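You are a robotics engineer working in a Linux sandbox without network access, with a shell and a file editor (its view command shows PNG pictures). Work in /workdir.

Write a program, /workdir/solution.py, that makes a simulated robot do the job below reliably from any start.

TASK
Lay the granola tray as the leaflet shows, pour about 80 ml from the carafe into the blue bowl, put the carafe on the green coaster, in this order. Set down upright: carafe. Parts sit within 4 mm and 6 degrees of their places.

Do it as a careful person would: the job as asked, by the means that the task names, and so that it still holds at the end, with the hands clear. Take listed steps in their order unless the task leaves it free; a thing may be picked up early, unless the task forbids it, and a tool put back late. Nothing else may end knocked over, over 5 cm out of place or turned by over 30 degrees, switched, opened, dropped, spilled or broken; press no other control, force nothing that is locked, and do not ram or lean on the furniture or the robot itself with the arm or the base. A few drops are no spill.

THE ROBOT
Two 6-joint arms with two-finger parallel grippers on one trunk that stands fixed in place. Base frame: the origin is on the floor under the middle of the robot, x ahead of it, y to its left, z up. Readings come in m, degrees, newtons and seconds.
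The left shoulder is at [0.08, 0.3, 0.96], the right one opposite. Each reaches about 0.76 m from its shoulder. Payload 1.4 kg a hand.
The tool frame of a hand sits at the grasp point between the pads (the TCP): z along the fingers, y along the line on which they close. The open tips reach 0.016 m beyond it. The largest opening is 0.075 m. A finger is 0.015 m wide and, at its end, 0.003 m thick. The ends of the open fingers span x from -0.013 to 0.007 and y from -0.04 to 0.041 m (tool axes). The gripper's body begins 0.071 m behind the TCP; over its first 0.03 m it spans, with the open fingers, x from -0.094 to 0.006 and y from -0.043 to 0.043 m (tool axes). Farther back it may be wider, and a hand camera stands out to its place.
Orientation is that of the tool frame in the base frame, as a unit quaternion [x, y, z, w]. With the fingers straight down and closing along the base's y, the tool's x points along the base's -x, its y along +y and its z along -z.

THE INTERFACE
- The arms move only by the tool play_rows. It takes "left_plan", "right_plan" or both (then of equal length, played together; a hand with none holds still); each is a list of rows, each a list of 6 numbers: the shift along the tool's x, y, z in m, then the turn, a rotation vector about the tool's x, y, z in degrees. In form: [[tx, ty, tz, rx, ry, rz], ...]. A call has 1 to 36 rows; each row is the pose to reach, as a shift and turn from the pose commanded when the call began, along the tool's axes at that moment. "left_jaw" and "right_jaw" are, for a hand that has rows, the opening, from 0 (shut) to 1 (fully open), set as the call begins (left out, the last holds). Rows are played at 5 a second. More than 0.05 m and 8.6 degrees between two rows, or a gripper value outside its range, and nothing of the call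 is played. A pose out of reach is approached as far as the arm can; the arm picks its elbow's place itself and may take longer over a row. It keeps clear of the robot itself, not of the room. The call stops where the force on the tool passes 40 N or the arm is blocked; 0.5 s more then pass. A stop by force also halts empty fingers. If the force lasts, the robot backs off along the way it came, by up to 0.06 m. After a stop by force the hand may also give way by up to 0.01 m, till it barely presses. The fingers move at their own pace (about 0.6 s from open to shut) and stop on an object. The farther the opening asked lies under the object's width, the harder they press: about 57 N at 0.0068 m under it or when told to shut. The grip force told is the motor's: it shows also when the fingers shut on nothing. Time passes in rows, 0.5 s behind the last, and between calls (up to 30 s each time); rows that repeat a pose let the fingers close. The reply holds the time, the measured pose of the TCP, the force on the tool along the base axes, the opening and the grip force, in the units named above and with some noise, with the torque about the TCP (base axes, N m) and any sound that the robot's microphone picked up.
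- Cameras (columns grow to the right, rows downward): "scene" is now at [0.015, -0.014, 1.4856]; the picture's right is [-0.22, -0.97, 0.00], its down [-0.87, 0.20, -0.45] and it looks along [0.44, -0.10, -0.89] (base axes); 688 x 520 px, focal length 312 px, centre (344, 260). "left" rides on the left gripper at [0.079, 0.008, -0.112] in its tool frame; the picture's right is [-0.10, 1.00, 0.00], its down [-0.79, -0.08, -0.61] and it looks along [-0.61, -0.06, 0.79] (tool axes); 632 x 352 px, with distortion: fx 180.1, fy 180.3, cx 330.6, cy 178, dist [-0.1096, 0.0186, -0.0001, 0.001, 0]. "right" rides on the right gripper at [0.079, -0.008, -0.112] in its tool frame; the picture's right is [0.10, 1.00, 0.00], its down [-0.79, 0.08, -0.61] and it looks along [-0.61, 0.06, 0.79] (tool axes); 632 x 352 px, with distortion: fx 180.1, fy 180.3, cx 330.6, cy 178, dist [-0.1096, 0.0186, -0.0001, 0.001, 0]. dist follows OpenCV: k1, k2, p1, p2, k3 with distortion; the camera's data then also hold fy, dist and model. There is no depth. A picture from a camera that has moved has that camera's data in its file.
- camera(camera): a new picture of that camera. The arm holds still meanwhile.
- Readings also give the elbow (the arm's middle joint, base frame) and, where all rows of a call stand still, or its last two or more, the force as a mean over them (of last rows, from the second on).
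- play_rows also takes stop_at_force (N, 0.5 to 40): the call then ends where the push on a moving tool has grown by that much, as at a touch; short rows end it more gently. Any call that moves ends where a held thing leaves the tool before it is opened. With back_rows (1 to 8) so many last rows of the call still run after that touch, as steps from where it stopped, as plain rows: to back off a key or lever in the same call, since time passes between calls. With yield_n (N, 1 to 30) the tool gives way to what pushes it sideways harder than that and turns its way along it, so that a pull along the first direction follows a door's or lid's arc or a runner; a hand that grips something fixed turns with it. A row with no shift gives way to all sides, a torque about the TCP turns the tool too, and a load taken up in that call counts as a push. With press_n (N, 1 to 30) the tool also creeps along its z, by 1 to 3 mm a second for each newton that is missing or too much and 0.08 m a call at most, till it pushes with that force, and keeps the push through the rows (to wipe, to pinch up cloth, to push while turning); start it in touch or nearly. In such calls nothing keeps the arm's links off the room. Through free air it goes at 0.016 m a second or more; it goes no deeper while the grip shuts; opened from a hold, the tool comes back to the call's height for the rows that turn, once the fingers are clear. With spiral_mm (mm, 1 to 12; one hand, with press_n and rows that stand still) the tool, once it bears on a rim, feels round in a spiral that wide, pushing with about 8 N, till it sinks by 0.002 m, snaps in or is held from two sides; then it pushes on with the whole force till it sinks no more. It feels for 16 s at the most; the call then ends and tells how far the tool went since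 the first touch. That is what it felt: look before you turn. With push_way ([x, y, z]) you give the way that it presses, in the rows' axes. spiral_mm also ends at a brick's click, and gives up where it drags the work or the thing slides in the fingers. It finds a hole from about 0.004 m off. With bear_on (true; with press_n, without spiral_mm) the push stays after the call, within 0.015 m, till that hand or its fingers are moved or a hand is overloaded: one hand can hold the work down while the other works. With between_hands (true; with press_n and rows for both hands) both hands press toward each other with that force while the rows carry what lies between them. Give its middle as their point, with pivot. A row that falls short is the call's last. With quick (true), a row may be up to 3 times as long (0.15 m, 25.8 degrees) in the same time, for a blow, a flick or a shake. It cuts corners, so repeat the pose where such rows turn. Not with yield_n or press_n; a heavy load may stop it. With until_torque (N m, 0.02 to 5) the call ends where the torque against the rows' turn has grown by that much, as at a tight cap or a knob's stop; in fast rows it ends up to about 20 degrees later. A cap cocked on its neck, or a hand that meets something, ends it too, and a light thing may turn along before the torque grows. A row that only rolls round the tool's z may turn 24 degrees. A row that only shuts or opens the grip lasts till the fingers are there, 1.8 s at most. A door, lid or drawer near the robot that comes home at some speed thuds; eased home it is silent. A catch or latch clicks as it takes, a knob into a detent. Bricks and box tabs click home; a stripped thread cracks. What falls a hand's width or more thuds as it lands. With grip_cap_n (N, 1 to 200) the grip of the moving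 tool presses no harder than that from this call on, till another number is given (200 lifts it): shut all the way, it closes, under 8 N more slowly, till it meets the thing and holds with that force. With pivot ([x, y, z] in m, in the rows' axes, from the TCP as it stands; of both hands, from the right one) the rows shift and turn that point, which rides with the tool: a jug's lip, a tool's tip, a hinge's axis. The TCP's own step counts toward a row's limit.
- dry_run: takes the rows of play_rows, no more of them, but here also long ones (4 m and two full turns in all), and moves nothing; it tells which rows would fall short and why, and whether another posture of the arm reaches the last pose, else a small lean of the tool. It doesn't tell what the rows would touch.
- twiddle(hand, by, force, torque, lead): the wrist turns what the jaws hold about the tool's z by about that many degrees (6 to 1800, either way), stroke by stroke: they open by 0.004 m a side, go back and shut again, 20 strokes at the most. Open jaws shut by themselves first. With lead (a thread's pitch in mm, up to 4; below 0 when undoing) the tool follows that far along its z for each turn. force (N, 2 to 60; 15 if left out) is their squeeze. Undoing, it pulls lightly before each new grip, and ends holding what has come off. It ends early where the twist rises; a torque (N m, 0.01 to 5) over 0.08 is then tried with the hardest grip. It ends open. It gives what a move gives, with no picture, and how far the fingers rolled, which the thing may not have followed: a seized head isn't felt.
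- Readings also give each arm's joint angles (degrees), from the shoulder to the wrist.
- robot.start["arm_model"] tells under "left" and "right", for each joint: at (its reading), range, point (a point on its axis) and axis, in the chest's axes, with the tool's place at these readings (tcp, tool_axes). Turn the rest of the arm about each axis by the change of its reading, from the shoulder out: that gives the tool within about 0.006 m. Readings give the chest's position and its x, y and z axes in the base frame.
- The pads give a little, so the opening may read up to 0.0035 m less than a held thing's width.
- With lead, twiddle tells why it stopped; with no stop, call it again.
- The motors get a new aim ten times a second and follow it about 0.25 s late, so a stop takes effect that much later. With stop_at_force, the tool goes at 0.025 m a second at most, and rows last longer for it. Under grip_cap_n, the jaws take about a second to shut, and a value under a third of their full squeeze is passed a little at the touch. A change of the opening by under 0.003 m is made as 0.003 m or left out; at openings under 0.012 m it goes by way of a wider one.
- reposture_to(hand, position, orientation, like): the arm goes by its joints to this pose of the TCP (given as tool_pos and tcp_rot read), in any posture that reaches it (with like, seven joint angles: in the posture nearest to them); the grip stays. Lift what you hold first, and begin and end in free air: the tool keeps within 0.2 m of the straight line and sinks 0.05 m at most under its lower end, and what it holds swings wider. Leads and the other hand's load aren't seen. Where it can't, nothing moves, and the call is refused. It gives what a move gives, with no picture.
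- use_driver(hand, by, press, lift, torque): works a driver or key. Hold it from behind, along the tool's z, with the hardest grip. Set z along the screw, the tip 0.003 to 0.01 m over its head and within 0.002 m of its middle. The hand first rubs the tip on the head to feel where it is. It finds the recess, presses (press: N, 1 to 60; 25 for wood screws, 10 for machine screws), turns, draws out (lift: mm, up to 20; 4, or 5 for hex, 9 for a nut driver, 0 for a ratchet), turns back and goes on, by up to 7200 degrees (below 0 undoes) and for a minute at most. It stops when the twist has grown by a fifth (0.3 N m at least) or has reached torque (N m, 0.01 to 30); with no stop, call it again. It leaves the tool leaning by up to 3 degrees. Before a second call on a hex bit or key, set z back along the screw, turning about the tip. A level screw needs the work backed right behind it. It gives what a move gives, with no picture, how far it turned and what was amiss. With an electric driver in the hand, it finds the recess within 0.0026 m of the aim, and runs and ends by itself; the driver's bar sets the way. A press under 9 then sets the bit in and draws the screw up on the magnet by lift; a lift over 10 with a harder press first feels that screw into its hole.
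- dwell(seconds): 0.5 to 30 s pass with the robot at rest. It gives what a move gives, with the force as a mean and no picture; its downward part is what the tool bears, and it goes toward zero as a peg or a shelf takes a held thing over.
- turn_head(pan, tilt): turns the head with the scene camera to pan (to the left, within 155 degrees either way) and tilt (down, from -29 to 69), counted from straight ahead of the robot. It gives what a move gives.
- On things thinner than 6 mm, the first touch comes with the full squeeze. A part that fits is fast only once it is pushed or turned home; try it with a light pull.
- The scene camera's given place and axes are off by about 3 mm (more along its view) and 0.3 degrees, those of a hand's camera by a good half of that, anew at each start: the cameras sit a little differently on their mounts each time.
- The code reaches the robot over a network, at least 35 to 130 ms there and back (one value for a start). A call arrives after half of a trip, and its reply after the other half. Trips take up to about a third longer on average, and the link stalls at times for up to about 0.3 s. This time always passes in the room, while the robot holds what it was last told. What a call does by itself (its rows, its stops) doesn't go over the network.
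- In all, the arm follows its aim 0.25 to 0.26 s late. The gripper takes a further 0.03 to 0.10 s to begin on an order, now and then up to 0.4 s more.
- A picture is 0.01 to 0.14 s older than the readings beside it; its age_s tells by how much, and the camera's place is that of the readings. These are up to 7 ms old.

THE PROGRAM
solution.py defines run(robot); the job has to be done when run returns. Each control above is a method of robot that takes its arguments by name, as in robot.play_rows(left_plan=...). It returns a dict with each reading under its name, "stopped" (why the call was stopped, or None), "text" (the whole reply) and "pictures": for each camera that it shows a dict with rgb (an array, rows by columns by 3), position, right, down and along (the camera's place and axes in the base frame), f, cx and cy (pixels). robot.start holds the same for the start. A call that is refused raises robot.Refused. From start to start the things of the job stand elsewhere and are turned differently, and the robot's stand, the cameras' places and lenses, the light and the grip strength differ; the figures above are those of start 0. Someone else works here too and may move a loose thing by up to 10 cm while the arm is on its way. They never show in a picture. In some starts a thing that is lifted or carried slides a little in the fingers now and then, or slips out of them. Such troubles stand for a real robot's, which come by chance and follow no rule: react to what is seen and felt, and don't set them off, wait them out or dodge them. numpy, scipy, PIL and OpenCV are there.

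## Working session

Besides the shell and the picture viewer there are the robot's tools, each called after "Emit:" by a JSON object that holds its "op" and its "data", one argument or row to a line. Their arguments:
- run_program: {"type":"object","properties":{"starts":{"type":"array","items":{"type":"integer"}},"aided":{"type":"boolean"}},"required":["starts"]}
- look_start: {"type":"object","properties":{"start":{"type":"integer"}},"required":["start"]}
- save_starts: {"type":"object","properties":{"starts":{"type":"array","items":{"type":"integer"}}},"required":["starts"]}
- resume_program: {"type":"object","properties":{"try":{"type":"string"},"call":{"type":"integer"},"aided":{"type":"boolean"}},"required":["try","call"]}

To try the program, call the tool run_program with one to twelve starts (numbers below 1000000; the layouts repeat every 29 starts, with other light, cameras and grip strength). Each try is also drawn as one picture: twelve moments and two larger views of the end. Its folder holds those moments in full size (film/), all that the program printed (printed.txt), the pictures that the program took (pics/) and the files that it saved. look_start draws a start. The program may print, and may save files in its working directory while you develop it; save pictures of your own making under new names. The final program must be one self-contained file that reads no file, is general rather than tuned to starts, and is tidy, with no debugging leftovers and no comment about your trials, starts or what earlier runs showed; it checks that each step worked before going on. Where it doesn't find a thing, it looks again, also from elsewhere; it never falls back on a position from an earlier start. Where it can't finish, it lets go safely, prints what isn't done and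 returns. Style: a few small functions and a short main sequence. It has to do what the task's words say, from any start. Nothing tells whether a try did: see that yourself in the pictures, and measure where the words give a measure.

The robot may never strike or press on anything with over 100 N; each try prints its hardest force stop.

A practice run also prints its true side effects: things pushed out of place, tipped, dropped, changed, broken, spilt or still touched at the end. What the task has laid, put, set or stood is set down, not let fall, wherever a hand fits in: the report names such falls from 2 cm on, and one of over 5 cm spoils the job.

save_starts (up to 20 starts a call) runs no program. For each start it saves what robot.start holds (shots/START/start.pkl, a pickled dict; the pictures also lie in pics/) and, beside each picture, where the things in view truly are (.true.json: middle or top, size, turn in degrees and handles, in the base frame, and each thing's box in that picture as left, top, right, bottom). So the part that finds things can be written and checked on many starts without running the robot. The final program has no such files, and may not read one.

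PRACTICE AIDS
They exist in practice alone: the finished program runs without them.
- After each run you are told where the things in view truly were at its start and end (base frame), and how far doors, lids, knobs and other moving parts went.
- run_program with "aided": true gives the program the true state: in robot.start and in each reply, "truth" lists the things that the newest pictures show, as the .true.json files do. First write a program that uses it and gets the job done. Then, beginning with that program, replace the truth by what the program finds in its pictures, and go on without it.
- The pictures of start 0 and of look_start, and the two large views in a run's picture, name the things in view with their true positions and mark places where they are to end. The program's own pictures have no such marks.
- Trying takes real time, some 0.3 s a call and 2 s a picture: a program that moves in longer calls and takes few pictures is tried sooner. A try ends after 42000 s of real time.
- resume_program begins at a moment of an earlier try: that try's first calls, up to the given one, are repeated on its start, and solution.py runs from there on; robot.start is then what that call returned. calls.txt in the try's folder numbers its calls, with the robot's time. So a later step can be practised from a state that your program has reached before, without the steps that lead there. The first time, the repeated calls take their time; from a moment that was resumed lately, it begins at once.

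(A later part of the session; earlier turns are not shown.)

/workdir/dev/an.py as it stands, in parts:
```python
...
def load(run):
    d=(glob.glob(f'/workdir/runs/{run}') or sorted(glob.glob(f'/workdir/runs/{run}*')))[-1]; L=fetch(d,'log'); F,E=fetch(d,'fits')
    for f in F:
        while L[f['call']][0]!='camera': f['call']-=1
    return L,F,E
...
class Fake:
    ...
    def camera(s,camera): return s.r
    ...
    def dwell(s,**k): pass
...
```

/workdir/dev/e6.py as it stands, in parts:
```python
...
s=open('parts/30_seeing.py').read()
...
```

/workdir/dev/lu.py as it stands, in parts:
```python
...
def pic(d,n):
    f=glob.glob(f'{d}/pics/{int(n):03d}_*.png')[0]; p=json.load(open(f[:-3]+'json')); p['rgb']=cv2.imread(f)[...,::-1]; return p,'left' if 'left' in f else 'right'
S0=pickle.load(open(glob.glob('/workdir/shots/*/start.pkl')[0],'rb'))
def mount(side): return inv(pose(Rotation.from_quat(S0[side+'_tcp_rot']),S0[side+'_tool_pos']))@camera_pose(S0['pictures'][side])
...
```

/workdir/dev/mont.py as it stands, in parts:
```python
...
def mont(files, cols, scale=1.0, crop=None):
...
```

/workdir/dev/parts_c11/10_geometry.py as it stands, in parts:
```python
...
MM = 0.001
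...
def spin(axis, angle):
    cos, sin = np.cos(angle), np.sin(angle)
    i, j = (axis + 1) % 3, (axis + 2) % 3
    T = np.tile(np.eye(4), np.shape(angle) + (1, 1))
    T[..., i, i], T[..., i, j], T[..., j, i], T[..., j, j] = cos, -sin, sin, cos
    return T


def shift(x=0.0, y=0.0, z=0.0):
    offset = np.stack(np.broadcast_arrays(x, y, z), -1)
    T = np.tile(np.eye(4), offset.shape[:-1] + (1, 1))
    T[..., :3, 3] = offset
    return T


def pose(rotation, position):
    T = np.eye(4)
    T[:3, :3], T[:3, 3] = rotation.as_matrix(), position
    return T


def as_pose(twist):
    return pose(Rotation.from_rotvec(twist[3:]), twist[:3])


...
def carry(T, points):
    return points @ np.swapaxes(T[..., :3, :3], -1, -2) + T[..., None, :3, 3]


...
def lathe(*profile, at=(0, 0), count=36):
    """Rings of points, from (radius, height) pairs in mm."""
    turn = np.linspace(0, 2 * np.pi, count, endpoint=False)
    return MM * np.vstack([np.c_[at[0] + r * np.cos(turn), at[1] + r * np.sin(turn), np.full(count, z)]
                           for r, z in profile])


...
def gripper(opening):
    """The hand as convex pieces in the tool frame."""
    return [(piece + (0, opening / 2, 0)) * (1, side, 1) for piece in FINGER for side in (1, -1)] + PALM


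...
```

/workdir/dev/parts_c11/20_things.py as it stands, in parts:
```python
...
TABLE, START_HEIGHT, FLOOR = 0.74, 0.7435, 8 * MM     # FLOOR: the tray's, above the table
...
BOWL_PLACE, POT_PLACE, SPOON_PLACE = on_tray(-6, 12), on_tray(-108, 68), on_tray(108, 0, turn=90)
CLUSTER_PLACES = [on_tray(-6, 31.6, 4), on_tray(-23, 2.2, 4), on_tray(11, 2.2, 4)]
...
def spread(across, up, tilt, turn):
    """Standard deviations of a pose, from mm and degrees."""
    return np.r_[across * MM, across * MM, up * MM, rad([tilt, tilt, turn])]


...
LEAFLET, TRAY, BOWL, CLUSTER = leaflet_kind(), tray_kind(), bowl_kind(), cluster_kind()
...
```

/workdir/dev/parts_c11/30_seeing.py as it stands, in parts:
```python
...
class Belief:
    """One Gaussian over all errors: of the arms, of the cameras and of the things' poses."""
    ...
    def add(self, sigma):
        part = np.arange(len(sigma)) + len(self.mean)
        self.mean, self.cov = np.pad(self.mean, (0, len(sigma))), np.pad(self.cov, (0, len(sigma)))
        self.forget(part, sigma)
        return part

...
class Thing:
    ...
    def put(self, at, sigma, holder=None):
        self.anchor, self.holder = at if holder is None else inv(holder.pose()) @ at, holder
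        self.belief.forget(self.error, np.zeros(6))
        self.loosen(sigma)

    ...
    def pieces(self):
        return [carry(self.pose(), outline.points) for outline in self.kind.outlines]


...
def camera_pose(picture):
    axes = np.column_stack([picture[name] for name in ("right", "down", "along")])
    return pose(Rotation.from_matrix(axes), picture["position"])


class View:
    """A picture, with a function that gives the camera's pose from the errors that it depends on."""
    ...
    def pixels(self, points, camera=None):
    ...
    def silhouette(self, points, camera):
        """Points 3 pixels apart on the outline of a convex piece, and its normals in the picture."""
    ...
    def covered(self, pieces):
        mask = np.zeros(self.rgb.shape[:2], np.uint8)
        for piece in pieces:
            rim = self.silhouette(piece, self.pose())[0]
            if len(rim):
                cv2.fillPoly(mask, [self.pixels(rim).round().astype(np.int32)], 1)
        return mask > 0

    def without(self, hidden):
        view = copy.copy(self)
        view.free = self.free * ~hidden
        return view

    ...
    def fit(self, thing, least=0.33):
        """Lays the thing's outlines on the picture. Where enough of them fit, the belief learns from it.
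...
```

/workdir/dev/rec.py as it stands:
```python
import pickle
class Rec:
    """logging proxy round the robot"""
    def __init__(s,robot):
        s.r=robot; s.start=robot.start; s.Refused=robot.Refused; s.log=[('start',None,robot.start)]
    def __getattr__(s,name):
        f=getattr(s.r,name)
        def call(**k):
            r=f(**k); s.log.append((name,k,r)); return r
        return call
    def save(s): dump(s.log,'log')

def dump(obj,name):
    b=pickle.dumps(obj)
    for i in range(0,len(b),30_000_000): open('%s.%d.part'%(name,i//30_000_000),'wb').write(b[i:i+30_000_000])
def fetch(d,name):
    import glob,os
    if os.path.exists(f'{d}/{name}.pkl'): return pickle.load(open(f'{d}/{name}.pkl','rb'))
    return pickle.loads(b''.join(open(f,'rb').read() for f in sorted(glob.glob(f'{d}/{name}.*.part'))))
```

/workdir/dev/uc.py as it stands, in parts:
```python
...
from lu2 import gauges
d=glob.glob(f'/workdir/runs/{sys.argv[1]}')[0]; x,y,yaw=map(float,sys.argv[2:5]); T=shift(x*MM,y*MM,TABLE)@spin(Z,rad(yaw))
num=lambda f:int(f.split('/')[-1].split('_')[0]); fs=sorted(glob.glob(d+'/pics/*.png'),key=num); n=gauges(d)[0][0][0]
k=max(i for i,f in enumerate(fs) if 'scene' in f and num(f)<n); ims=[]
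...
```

View /workdir/dev/a.png

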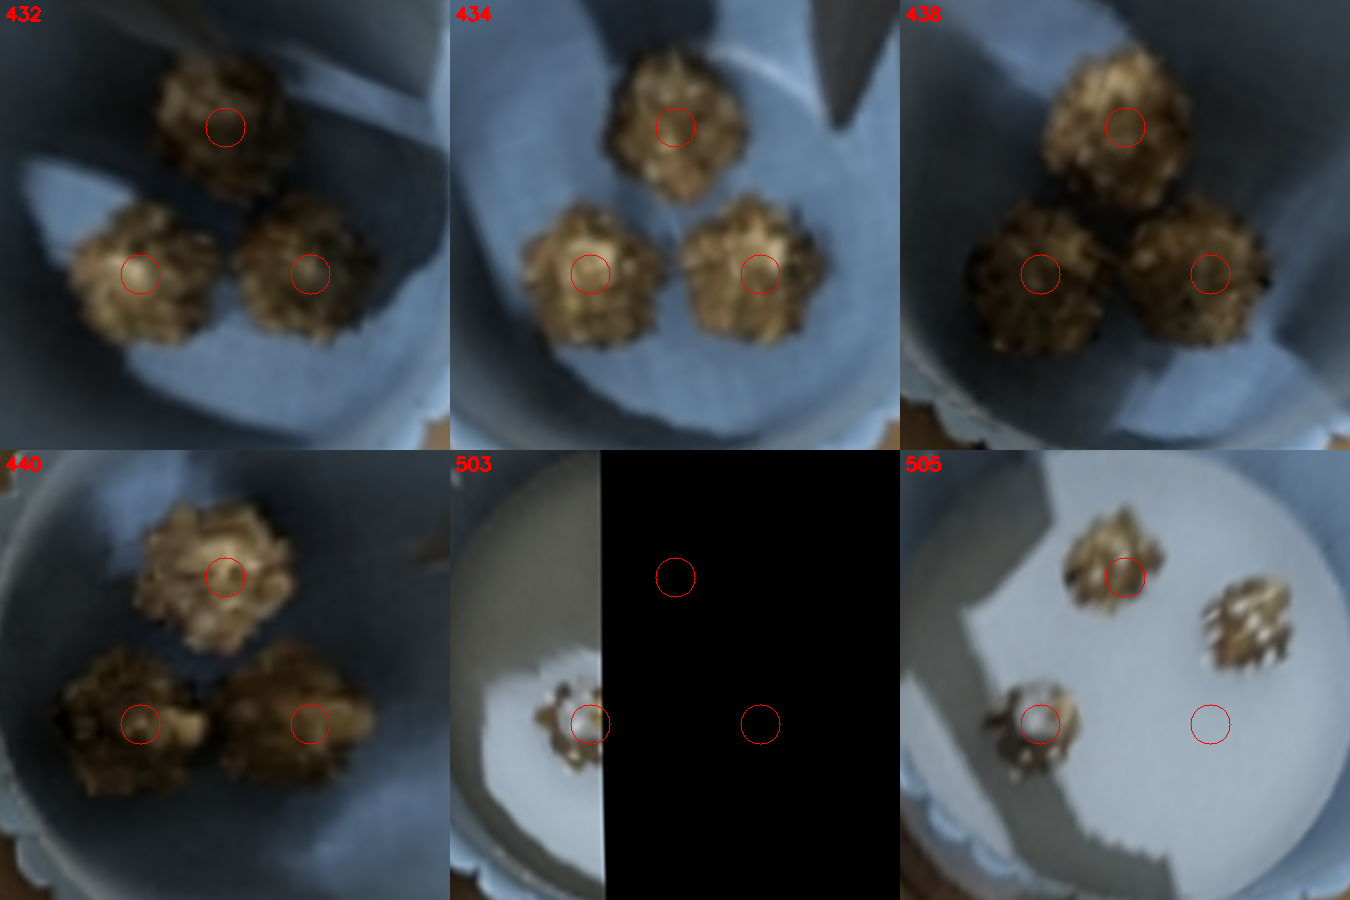

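```bash
cd /workdir/dev && cat > seq.py <<'E'
"""seq.py RUN from to: the try's hand pictures"""
import sys,glob,cv2,numpy as np,util as U
d=glob.glob(f'/workdir/runs/{sys.argv[1]}')[0]; num=lambda f:int(f.split('/')[-1].split('_')[0]); ims=[]
for f in sorted(glob.glob(d+'/pics/*.png'),key=num):
    if int(sys.argv[2])<=num(f)<=int(sys.argv[3]) and 'scene' not in f:
        im=cv2.rotate(cv2.imread(f),cv2.ROTATE_180); im=(255*(im/255)**.75).astype(np.uint8); cv2.putText(im,f.split('/')[-1],(5,20),0,.6,(0,0,255),2); ims.append(im)
cv2.imwrite('/workdir/dev/b.png',U.mont(ims,3,1))
E
python seq.py 044_start146 466 492
```

```text
(no output)
```

View /workdir/dev/b.png

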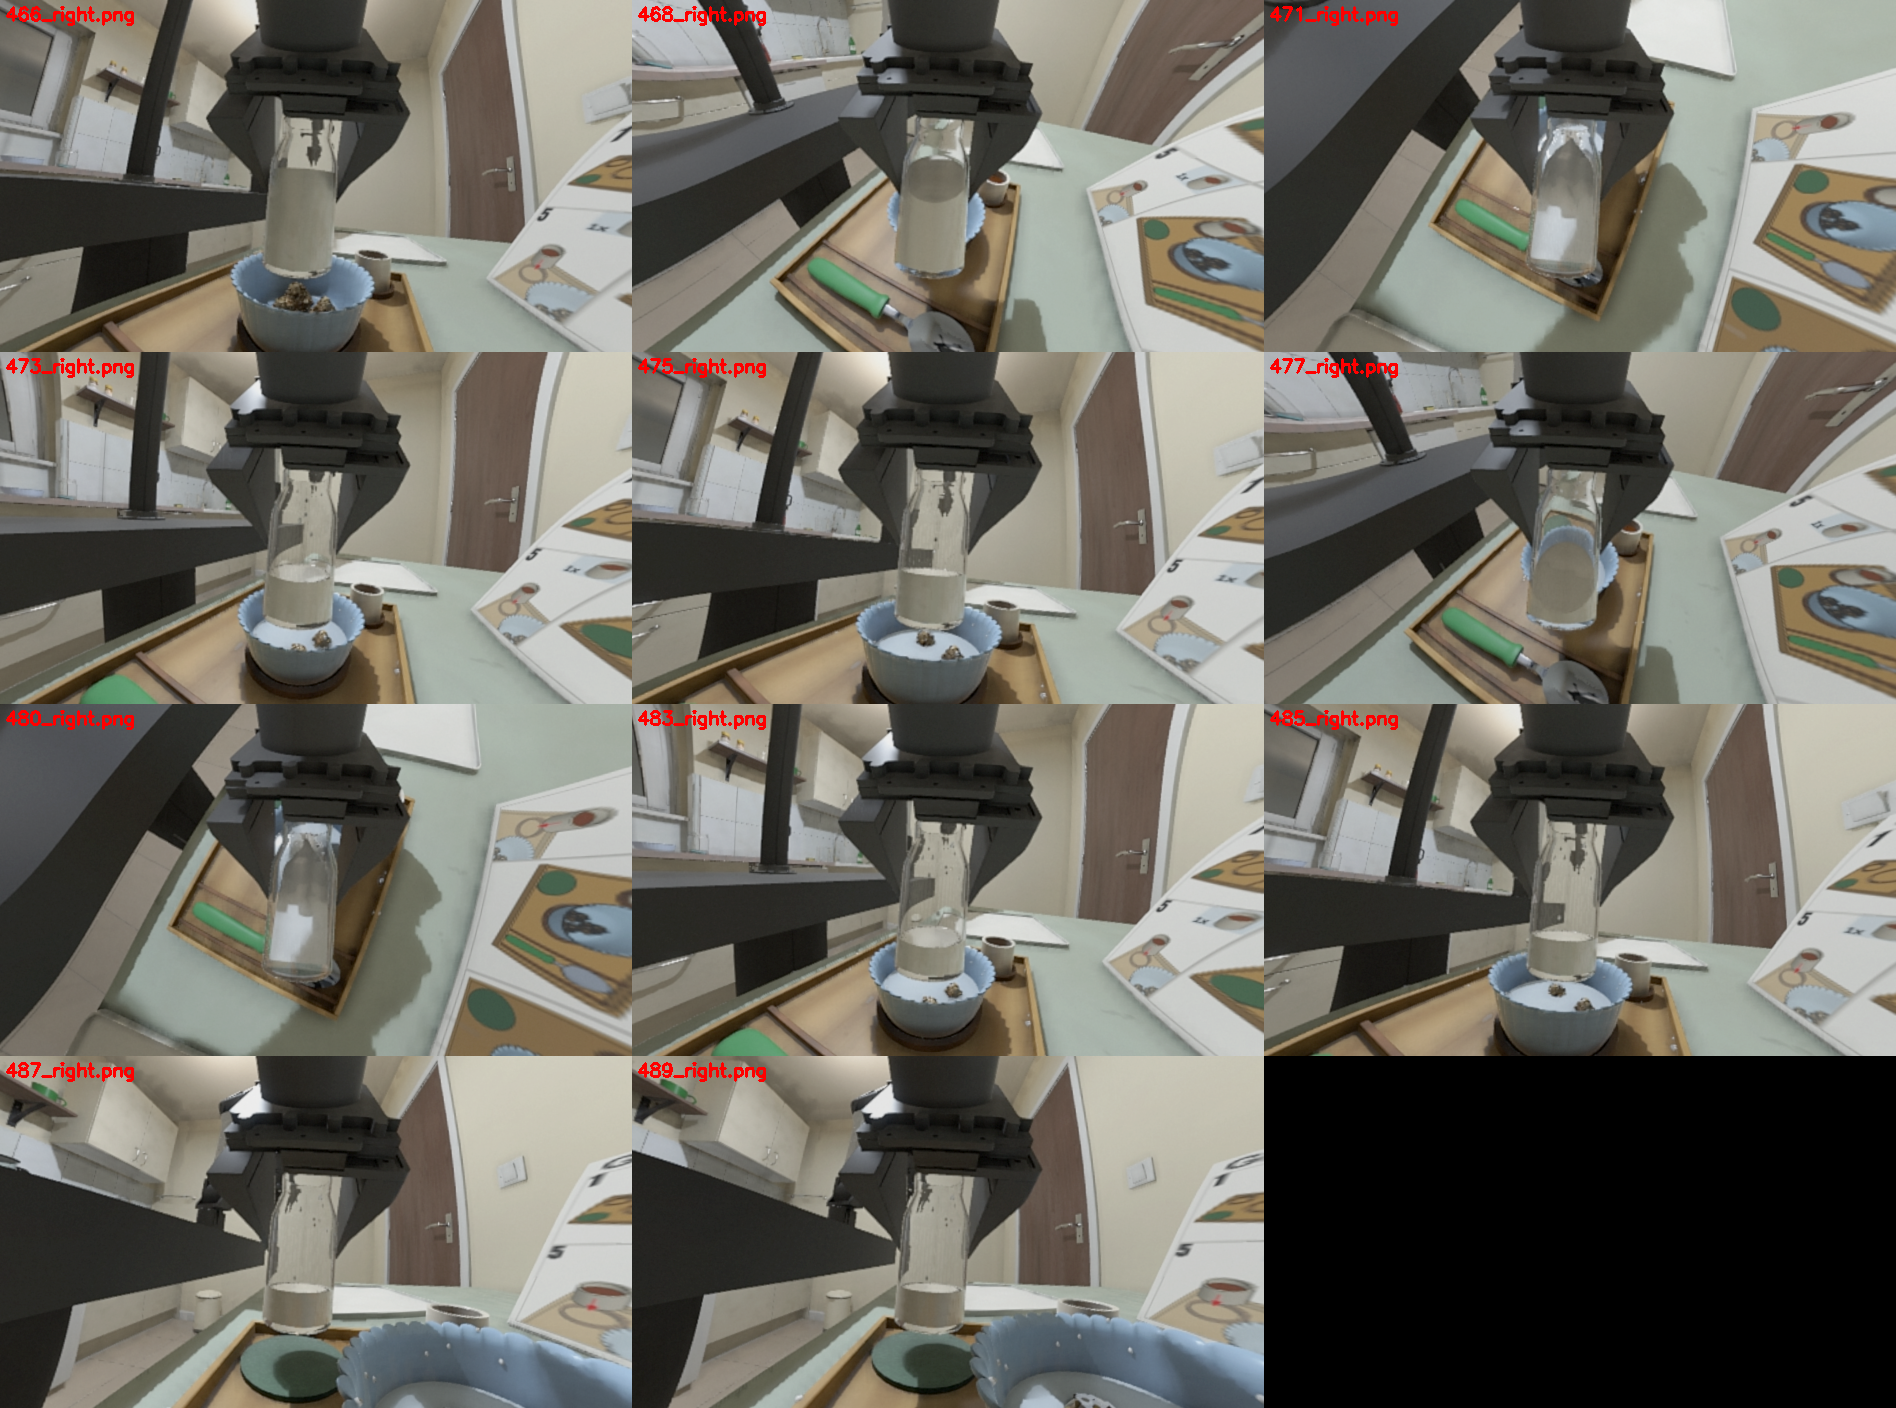

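```bash
cd /workdir/dev && cat > zz.py <<'E'
"""zz.py RUN x y yaw n..: crops round the bowl with the clusters' places drawn in"""
from lu import *
d=glob.glob(f'/workdir/runs/{sys.argv[1]}')[0]; x,y,yaw=map(float,sys.argv[2:5]); T=shift(x*MM,y*MM,TABLE)@spin(Z,rad(yaw)); ims=[]
for n in sys.argv[5:]:
    f=glob.glob(f'{d}/pics/{int(n):03d}_*.png')[0]; p,side=pic(d,n); cam=camera_pose(p); B=Belief(); ce=B.add(spread(15,15,4,4) if 'scene' not in f else spread(3,5,.3,.3))
    tool=cam@inv(mount(side)); v=View(p,B,lambda s:cam@as_pose(s[ce]),ce,[carry(tool,q) for q in gripper(.05)[:5]] if 'scene' not in f else [])
    tray=Thing(B,TRAY); tray.put(T,np.zeros(6)); bowl=Thing(B,BOWL); bowl.put(T@BOWL_PLACE,spread(1,.2,.2,0))
    for _ in range(3): a=v.without(v.covered(bowl.pieces())).fit(tray); b=v.fit(bowl); B.cov[ce,ce]+=spread(3,3,1,1)**2*(_<2)
    c=v.pixels(carry(T@BOWL_PLACE,np.array([[0,0,.025]])))[0]; h=int(.075*v.focal[0]/norm(v.pose()[:3,3]-(T@BOWL_PLACE)[:3,3])); S=300/h
    im=cv2.resize(cv2.getRectSubPix(v.rgb[...,::-1].astype(np.uint8).copy(),(2*h,2*h),tuple(map(float,c))),(600,600),interpolation=cv2.INTER_CUBIC); im=(255*(im/255)**.7).astype(np.uint8)
    for P,col in zip(CLUSTER_PLACES,((0,0,255),(0,200,0),(255,0,0))):
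        for u in v.pixels(v.silhouette(carry(T@P,CLUSTER.solid),v.pose())[0]): cv2.circle(im,tuple(((u-c)*S+300).astype(int).tolist()),1,col,-1)
    for u in v.pixels(carry(T@BOWL_PLACE,lathe((59.8,47.3)))): cv2.circle(im,tuple(((u-c)*S+300).astype(int).tolist()),1,(0,255,255),-1)
    if 'scene' not in f: im=cv2.rotate(im,cv2.ROTATE_180)
    cv2.putText(im,f'{n} {a} {b}',(5,20),0,.6,(0,0,255),2); ims.append(im)
cv2.imwrite('a.png',U.mont(ims,3,1))
E
ls ../runs/044_start146/pics | grep png | sort -n | tail -32 | tr '\n' ' '; python zz.py 044_start146 347 -48 -91 443 446 466 473 475 485
```

```text
410_right.png 413_right.png 416_right.png 419_right.png 428_right.png 430_right.png 432_right.png 434_right.png 438_left.png 440_left.png 443_scene.png 446_right.png 449_right.png 454_right.png 457_right.png 459_right.png 460_right.png 466_right.png 468_right.png 471_right.png 473_right.png 475_right.png 477_right.png 480_right.png 483_right.png 485_right.png 487_right.png 489_right.png 493_right.png 497_right.png 503_right.png 505_right.png 
```

View /workdir/dev/a.png

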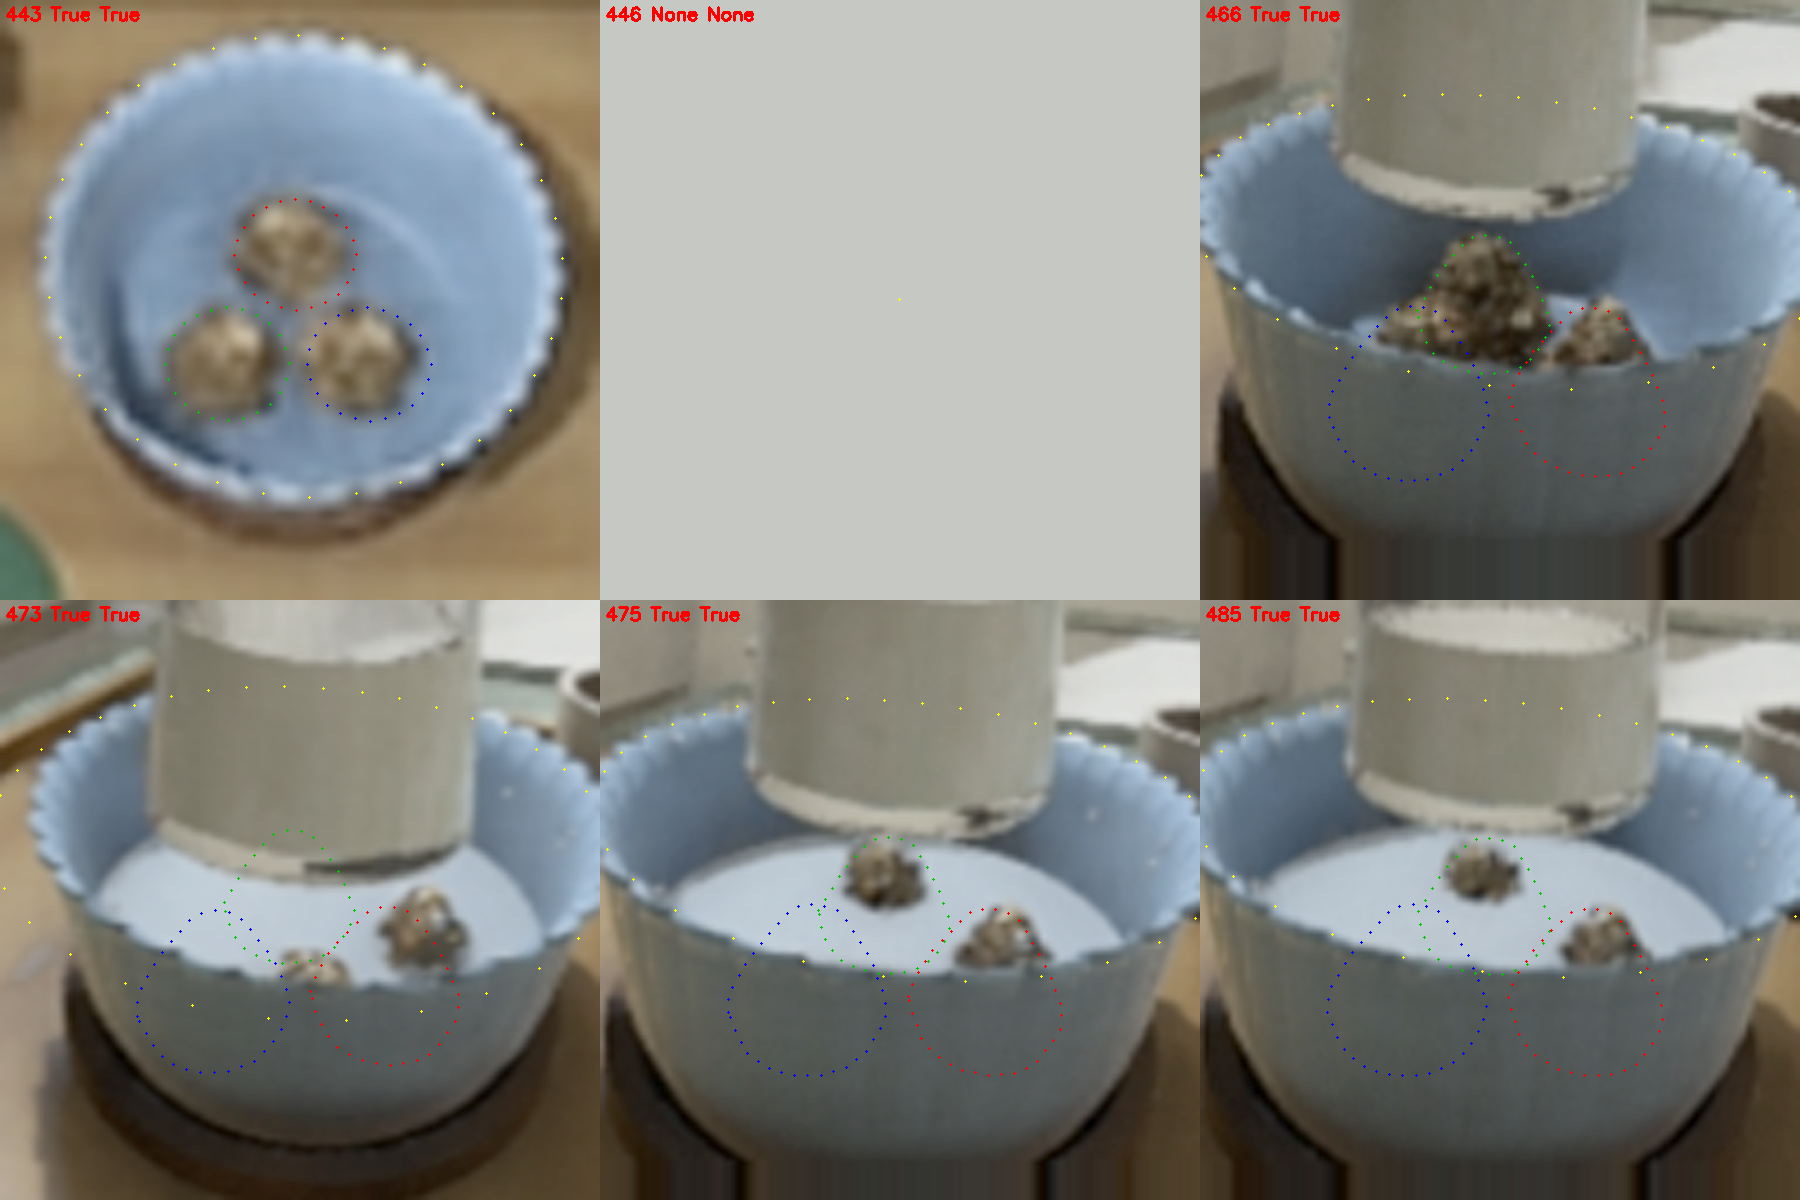

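```bash
cd /workdir/dev && cp ../solution.py final_c12_start.py && cat short.txt | head -60; cat > watch.txt <<'E'


def run(robot):
    def show(reply, tag):
        print(tag, "t=%.1f" % reply["time_s"], [(np.round(np.array(t["centre"]) * 1e3, 1).tolist(), round(t["yaw"])) for t in reply.get("truth", []) if "cluster" in t["name"] or "bowl" in t["name"] or "carafe" in t["name"]])
    print(list(robot.start.keys()))
    show(robot.start, "start")
    show(robot.camera(camera="scene"), "scene")
    show(robot.camera(camera="right"), "right")
    tool = shift(0.365, 0.075, 0.90) @ spin(Z, rad(-90)) @ spin(Y, rad(180 - 15))
    robot.reposture_to(hand="left", position=tool[:3, 3].tolist(), orientation=Rotation.from_matrix(tool[:3, :3]).as_quat().tolist())
    for k in range(4):
        show(robot.camera(camera="left"), "left")
        robot.dwell(seconds=1)
E
cat final.py watch.txt > ../solution.py
```

```text
import sys; sys.path.insert(0,'/workdir/dev')
import importlib.util
spec=importlib.util.spec_from_file_location('mytrace','/workdir/dev/spy.py'); tr=importlib.util.module_from_spec(spec); spec.loader.exec_module(tr)
from sol import *
S=tr.sol
def run(robot): tr.go(robot,main)
def main(robot):
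    t=S.Table(robot); S.survey(t,t.bowl); S.lay(t,t.bowl,S.BOWL_PLACE,4); S.pour_milk(t); S.leave_carafe(t)
```

Emit:
{"op": "resume_program", "data": {
  "try": "044_start146",
  "call": 424,
  "aided": true
}}

```text
start 146: the program crashed; ended at 719 s after 1 calls; force stops 0; side effects: breakfast bottle is still touched; picture: runs/045_start146/film.png
truly, at the start (base frame, m): blue bowl middle [0.458, 0.287, 0.768], turned -79.0 degrees; breakfast spoon middle [0.332, -0.368, 0.754], turned -171.0 degrees; syrup pot middle [0.419, -0.47, 0.766], turned 99.0 degrees; large granola cluster middle [0.304, 0.375, 0.755], turned -79.0 degrees; large granola cluster middle [0.298, 0.302, 0.755], turned -29.0 degrees; large granola cluster middle [0.331, 0.238, 0.755], turned 21.0 degrees; bamboo granola tray middle [0.346, -0.048, 0.75], turned -91.0 degrees; carafe middle [0.278, -0.508, 0.8], turned 99.0 degrees; green coaster top [0.282, 0.053, 0.752], turned 89.0 degrees; breakfast parts tray middle [0.391, 0.32, 0.745], turned -79.0 degrees; breakfast fittings tray middle [0.344, -0.442, 0.745], turned 99.0 degrees; breakfast leaflet middle [0.684, -0.045, 0.873], turned -92.0 degrees
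truly, at the end (base frame, m): blue bowl middle [0.358, -0.042, 0.772], turned -115.0 degrees; breakfast spoon middle [0.346, -0.157, 0.758], turned 0.0 degrees; syrup pot middle [0.416, 0.06, 0.77], turned -122.0 degrees; large granola cluster middle [0.379, -0.042, 0.763], turned -175.0 degrees; large granola cluster middle [0.349, -0.025, 0.763], turned 1.0 degrees; large granola cluster middle [0.35, -0.057, 0.763], turned -8.0 degrees; bamboo granola tray middle [0.347, -0.048, 0.75], turned -91.0 degrees; carafe middle [0.376, -0.091, 0.865], turned -39.0 degrees; green coaster top [0.283, 0.053, 0.752], turned 89.0 degrees; breakfast leaflet middle [0.684, -0.045, 0.873], turned -92.0 degrees; breakfast fittings tray middle [0.344, -0.442, 0.745], turned 99.0 degrees; breakfast parts tray middle [0.391, 0.32, 0.745], turned -79.0 degrees
['stopped', 'text', 'time_s', 'left_tool_pos', 'left_tcp_rot', 'left_ft_force', 'left_torque', 'left_opening', 'left_grip_force', 'left_joint angles', 'left_elbow', 'right_tool_pos', 'right_tcp_rot', 'right_ft_force', 'right_torque', 'right_opening', 'right_grip_force', 'right_joint angles', 'right_elbow', 'chest position', 'chest axes', 'head pan, tilt', 'taken', 'truth', 'pictures', 'arm_model']
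start t=719.3 [([358.0, -42.0, 772.0], -115), ([379.0, -42.0, 763.0], -175), ([349.0, -25.0, 763.0], 1), ([350.0, -57.0, 763.0], -8), ([376.0, -91.0, 865.0], -39)]
Traceback (most recent call last):
  File "solution.py", line 1382, in run
    show(robot.camera(camera="scene"), "scene")
    ~~~~^^^^^^^^^^^^^^^^^^^^^^^^^^^^^^^^^^^^^^^
  File "solution.py", line 1379, in show
    print(tag, "t=%.1f" % reply["time_s"], [(np.round(np.array(t["centre"]) * 1e3, 1).tolist(), round(t["yaw"])) for t in reply.get("truth", []) if "cluster" in t["name"] or "bowl" in t["name"] or "carafe" in t["name"]])
                          ~~~~~^^^^^^^^^^
KeyError: 'time_s'
```

```bash
cd /workdir/dev && sed -i 's/reply\["time_s"\]/reply.get("time_s", 0)/' watch.txt && cat final.py watch.txt > ../solution.py
```

```text
(no output)
```

Emit:
{"op": "resume_program", "data": {
  "try": "044_start146",
  "call": 425,
  "aided": true
}}

```text
start 146: the program crashed; ended at 726 s after 3 calls; force stops 0; side effects: breakfast bottle is still touched; picture: runs/046_start146/film.png
truly, at the start (base frame, m): blue bowl middle [0.458, 0.287, 0.768], turned -79.0 degrees; breakfast spoon middle [0.332, -0.368, 0.754], turned -171.0 degrees; syrup pot middle [0.419, -0.47, 0.766], turned 99.0 degrees; large granola cluster middle [0.304, 0.375, 0.755], turned -79.0 degrees; large granola cluster middle [0.298, 0.302, 0.755], turned -29.0 degrees; large granola cluster middle [0.331, 0.238, 0.755], turned 21.0 degrees; bamboo granola tray middle [0.346, -0.048, 0.75], turned -91.0 degrees; carafe middle [0.278, -0.508, 0.8], turned 99.0 degrees; green coaster top [0.282, 0.053, 0.752], turned 89.0 degrees; breakfast parts tray middle [0.391, 0.32, 0.745], turned -79.0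 degrees; breakfast fittings tray middle [0.344, -0.442, 0.745], turned 99.0 degrees; breakfast leaflet middle [0.684, -0.045, 0.873], turned -92.0 degrees
truly, at the end (base frame, m): blue bowl middle [0.358, -0.042, 0.772], turned -115.0 degrees; breakfast spoon middle [0.346, -0.157, 0.758], turned 0.0 degrees; syrup pot middle [0.416, 0.06, 0.77], turned -122.0 degrees; large granola cluster middle [0.343, -0.062, 0.768], turned 48.0 degrees; bamboo granola tray middle [0.347, -0.048, 0.75], turned -91.0 degrees; carafe middle [0.378, -0.098, 0.835], turned 0.0 degrees; green coaster top [0.283, 0.053, 0.752], turned 89.0 degrees; breakfast leaflet middle [0.684, -0.045, 0.873], turned -92.0 degrees; breakfast fittings tray middle [0.344, -0.442, 0.745], turned 99.0 degrees; breakfast parts tray middle [0.391, 0.32, 0.745], turned -79.0 degrees
['stopped', 'text', 'time_s', 'left_tool_pos', 'left_tcp_rot', 'left_ft_force', 'left_mean force', 'left_torque', 'left_opening', 'left_grip_force', 'left_joint angles', 'left_elbow', 'right_tool_pos', 'right_tcp_rot', 'right_ft_force', 'right_mean force', 'right_torque', 'right_opening', 'right_grip_force', 'right_joint angles', 'right_elbow', "right joints allow a turn about the tool's z of", 'chest position', 'chest axes', 'head pan, tilt', 'truth', 'pictures', 'arm_model']
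start t=725.6 [([358.0, -42.0, 772.0], -115), ([380.0, -41.0, 763.0], -177), ([349.0, -24.0, 763.0], 1), ([344.0, -64.0, 764.0], 42), ([378.0, -98.0, 835.0], 0)]
scene t=0.0 [([358.0, -42.0, 772.0], -115), ([343.0, -63.0, 764.0], 44), ([378.0, -98.0, 835.0], 0)]
right t=0.0 [([358.0, -42.0, 772.0], -115), ([343.0, -62.0, 765.0], 47), ([378.0, -98.0, 835.0], 0)]
Traceback (most recent call last):
  File "solution.py", line 1385, in run
    robot.reposture_to(hand="left", position=tool[:3, 3].tolist(), orientation=Rotation.from_matrix(tool[:3, :3]).as_quat().tolist())
    ~~~~~~~~~~~~~~~~~~^^^^^^^^^^^^^^^^^^^^^^^^^^^^^^^^^^^^^^^^^^^^^^^^^^^^^^^^^^^^^^^^^^^^^^^^^^^^^^^^^^^^^^^^^^^^^^^^^^^^^^^^^^^^^^^
Refused: it found no way there; nothing moved
```

```bash
cd /workdir/dev && cp final.py ../solution.py; ls ../runs | tail -3
```

```text
044_start150
045_start146
046_start146
```

```bash
cd /workdir/dev && cat > watch.txt <<'E'


def run(robot):
    def show(reply, tag):
        print(tag, "t=%.1f" % reply.get("time_s", 0), [(np.round(np.array(t["centre"]) * 1e3).astype(int).tolist(), round(t["yaw"])) for t in reply.get("truth", []) if "cluster" in t["name"]], reply.get("sound"))
    print([t for t in robot.start["truth"] if "cluster" in t["name"] or "carafe" in t["name"]])
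    print(robot.start["text"])
    for k in range(14):
        show(robot.camera(camera="scene"), "scene")
    for k in range(6):
        show(robot.dwell(seconds=0.5), "dwell")
        show(robot.camera(camera="scene"), "scene")
E
cat final.py watch.txt > ../solution.py
```

```text
(no output)
```

Emit:
{"op": "resume_program", "data": {
  "try": "044_start146",
  "call": 425,
  "aided": true
}}

```text
start 146: the program ran to its end; ended at 733 s after 26 calls; force stops 0; side effects: breakfast bottle is still touched; picture: runs/047_start146/film.png
truly, at the start (base frame, m): blue bowl middle [0.458, 0.287, 0.768], turned -79.0 degrees; breakfast spoon middle [0.332, -0.368, 0.754], turned -171.0 degrees; syrup pot middle [0.419, -0.47, 0.766], turned 99.0 degrees; large granola cluster middle [0.304, 0.375, 0.755], turned -79.0 degrees; large granola cluster middle [0.298, 0.302, 0.755], turned -29.0 degrees; large granola cluster middle [0.331, 0.238, 0.755], turned 21.0 degrees; bamboo granola tray middle [0.346, -0.048, 0.75], turned -91.0 degrees; carafe middle [0.278, -0.508, 0.8], turned 99.0 degrees; green coaster top [0.282, 0.053, 0.752], turned 89.0 degrees; breakfast parts tray middle [0.391, 0.32, 0.745], turned -79.0 degrees; breakfast fittings tray middle [0.344, -0.442, 0.745], turned 99.0 degrees; breakfast leaflet middle [0.684, -0.045, 0.873], turned -92.0 degrees
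truly, at the end (base frame, m): blue bowl middle [0.358, -0.042, 0.772], turned -114.0 degrees; breakfast spoon middle [0.346, -0.157, 0.758], turned 0.0 degrees; syrup pot middle [0.416, 0.06, 0.77], turned -122.0 degrees; bamboo granola tray middle [0.347, -0.048, 0.75], turned -91.0 degrees; carafe middle [0.378, -0.098, 0.835], turned 0.0 degrees; green coaster top [0.283, 0.053, 0.752], turned 89.0 degrees; breakfast leaflet middle [0.684, -0.045, 0.873], turned -92.0 degrees; breakfast fittings tray middle [0.344, -0.442, 0.745], turned 99.0 degrees; breakfast parts tray middle [0.391, 0.32, 0.745], turned -79.0 degrees
[{'name': 'large granola cluster', 'centre': [0.38, -0.041, 0.763], 'size': [0.029, 0.03, 0.023], 'yaw': -177.0, 'tilt': 0, 'foot_top_z': [0.752, 0.775]}, {'name': 'large granola cluster', 'centre': [0.349, -0.024, 0.763], 'size': [0.029, 0.03, 0.023], 'yaw': 1.0, 'tilt': 0, 'foot_top_z': [0.752, 0.775]}, {'name': 'large granola cluster', 'centre': [0.344, -0.064, 0.764], 'size': [0.029, 0.03, 0.023], 'yaw': 42.0, 'tilt': 2, 'foot_top_z': [0.752, 0.776]}, {'name': 'carafe', 'centre': [0.378, -0.098, 0.835], 'size': [0.052, 0.052, 0.112], 'yaw': 0.0, 'tilt': 81, 'foot_top_z': [0.792, 0.877]}]
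time_s: 725.6
left_tool_pos: [0.1568, 0.5736, 1.0173]
left_tcp_rot: [-0.572, 0.811, 0.072, 0.099]
left_ft_force: [-0.8, -2.5, -1.3]
left_mean force: [-0.36, -1.21, -1.08]
left_torque: [0.01, -0.02, -0.05]
left_opening: 0.0318
left_grip_force: 0.2
left_joint angles: [-70.4, 1.0, 0.0, 94.3, 70.6, 90.2, -0.1]
left_elbow: [0.0683, 0.323, 1.224]
right_tool_pos: [0.3741, -0.0895, 0.8345]
right_tcp_rot: [0.816, -0.555, 0.128, 0.102]
right_ft_force: [-2.1, -4.2, -1.6]
right_mean force: [-3.03, -3.73, -2.17]
right_torque: [0.1, 0.04, 0.02]
right_opening: 0.0505
right_grip_force: 40.9
right_joint angles: [46.8, 41.8, 0.0, 86.9, 60.9, 106.4, -63.4]
right_elbow: [0.1941, -0.157, 1.157]
right joints allow a turn about the tool's z of: [190.0, -50.0]
chest position: [-0.0, -0.0, 0.9601]
chest axes: [[1.0, 0.0, 0.0], [0.0, 1.0, 0.0], [0.0, 0.0, 1.0]]
head pan, tilt: [-0.1, 62.0]
scene t=0.0 [([343, -63, 764], 44)] None
scene t=0.0 [([343, -62, 765], 47)] None
scene t=0.0 [([344, -62, 768], 47)] None
scene t=0.0 [([341, -63, 768], 47)] None
scene t=0.0 [([337, -60, 767], 43)] None
scene t=0.0 [([336, -58, 766], 44)] None
scene t=0.0 [([336, -59, 766], 43)] None
scene t=0.0 [([336, -59, 765], 43)] None
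scene t=0.0 [([336, -59, 765], 42)] None
scene t=0.0 [([337, -58, 764], 40)] None
scene t=0.0 [([338, -59, 765], 38)] None
scene t=0.0 [([338, -58, 764], 36)] None
scene t=0.0 [([336, -57, 765], 36)] None
scene t=0.0 [([335, -55, 765], 40)] None
dwell t=727.5 [([351, -57, 768], 53)] None
scene t=0.0 [] None
dwell t=728.6 [] None
scene t=0.0 [] None
dwell t=729.7 [] None
scene t=0.0 [] None
dwell t=730.8 [] None
scene t=0.0 [] None
dwell t=731.9 [] None
scene t=0.0 [] None
dwell t=733.0 [] None
scene t=0.0 [] None
```

```bash
cd /workdir/dev && cp final.py ../solution.py; ls ../runs | tail -1; cat ../runs/047*/calls.txt | tail -30; ls ../runs/047*/pics
```

```text
047_start146
422 715.8 s camera
423 719.3 s play_rows
424 719.3 s camera
425 725.6 s play_rows
426 725.7 s camera
427 725.7 s camera
428 725.8 s camera
429 725.9 s camera
430 725.9 s camera
431 726.0 s camera
432 726.0 s camera
433 726.1 s camera
434 726.1 s camera
435 726.2 s camera
436 726.3 s camera
437 726.3 s camera
438 726.4 s camera
439 726.4 s camera
440 727.5 s dwell
441 727.5 s camera
442 728.6 s dwell
443 728.6 s camera
444 729.7 s dwell
445 729.8 s camera
446 730.8 s dwell
447 730.9 s camera
448 731.9 s dwell
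449 732.0 s camera
450 733.0 s dwell
451 733.0 s camera
475_scene.json
475_scene.png
476_scene.json
476_scene.png
477_scene.json
477_scene.png
478_scene.json
478_scene.png
479_scene.json
479_scene.png
480_scene.json
480_scene.png
481_scene.json
481_scene.png
482_scene.json
482_scene.png
483_scene.json
483_scene.png
484_scene.json
484_scene.png
485_scene.json
485_scene.png
486_scene.json
486_scene.png
487_scene.json
487_scene.png
488_scene.json
488_scene.png
490_scene.json
490_scene.png
492_scene.json
492_scene.png
494_scene.json
494_scene.png
496_scene.json
496_scene.png
498_scene.json
498_scene.png
500_scene.json
500_scene.png
```

```bash
cd /workdir/dev && cat > zs.py <<'E'
import sys,glob,cv2,json,numpy as np,util as U
from an import *
d=glob.glob(f'/workdir/runs/{sys.argv[1]}')[0]; c=np.array(list(map(float,sys.argv[2:5])))*1e-3; h=int(sys.argv[5]); ims=[]
for n in sys.argv[6:]:
    f=glob.glob(f'{d}/pics/{int(n):03d}_*.png')[0]; p=json.load(open(f[:-3]+'json')); p['rgb']=cv2.imread(f)[...,::-1]
    v=View(p,Belief(),lambda s:camera_pose(p),np.zeros(0,int)); u=v.pixels(c[None])[0]
    im=cv2.resize(cv2.getRectSubPix(cv2.imread(f),(2*h,2*h),tuple(map(float,u))),(450,450),interpolation=cv2.INTER_CUBIC)
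    if 'scene' not in f: im=cv2.rotate(im,cv2.ROTATE_180)
    cv2.putText(im,n,(5,20),0,.6,(0,0,255),2); ims.append(im)
cv2.imwrite('a.png',U.mont(ims,4,1))
E
python zs.py 047_start146 358 -50 790 45 475 476 477 478 479 481 484 488 490 492 494 500
```

```text
(no output)
```

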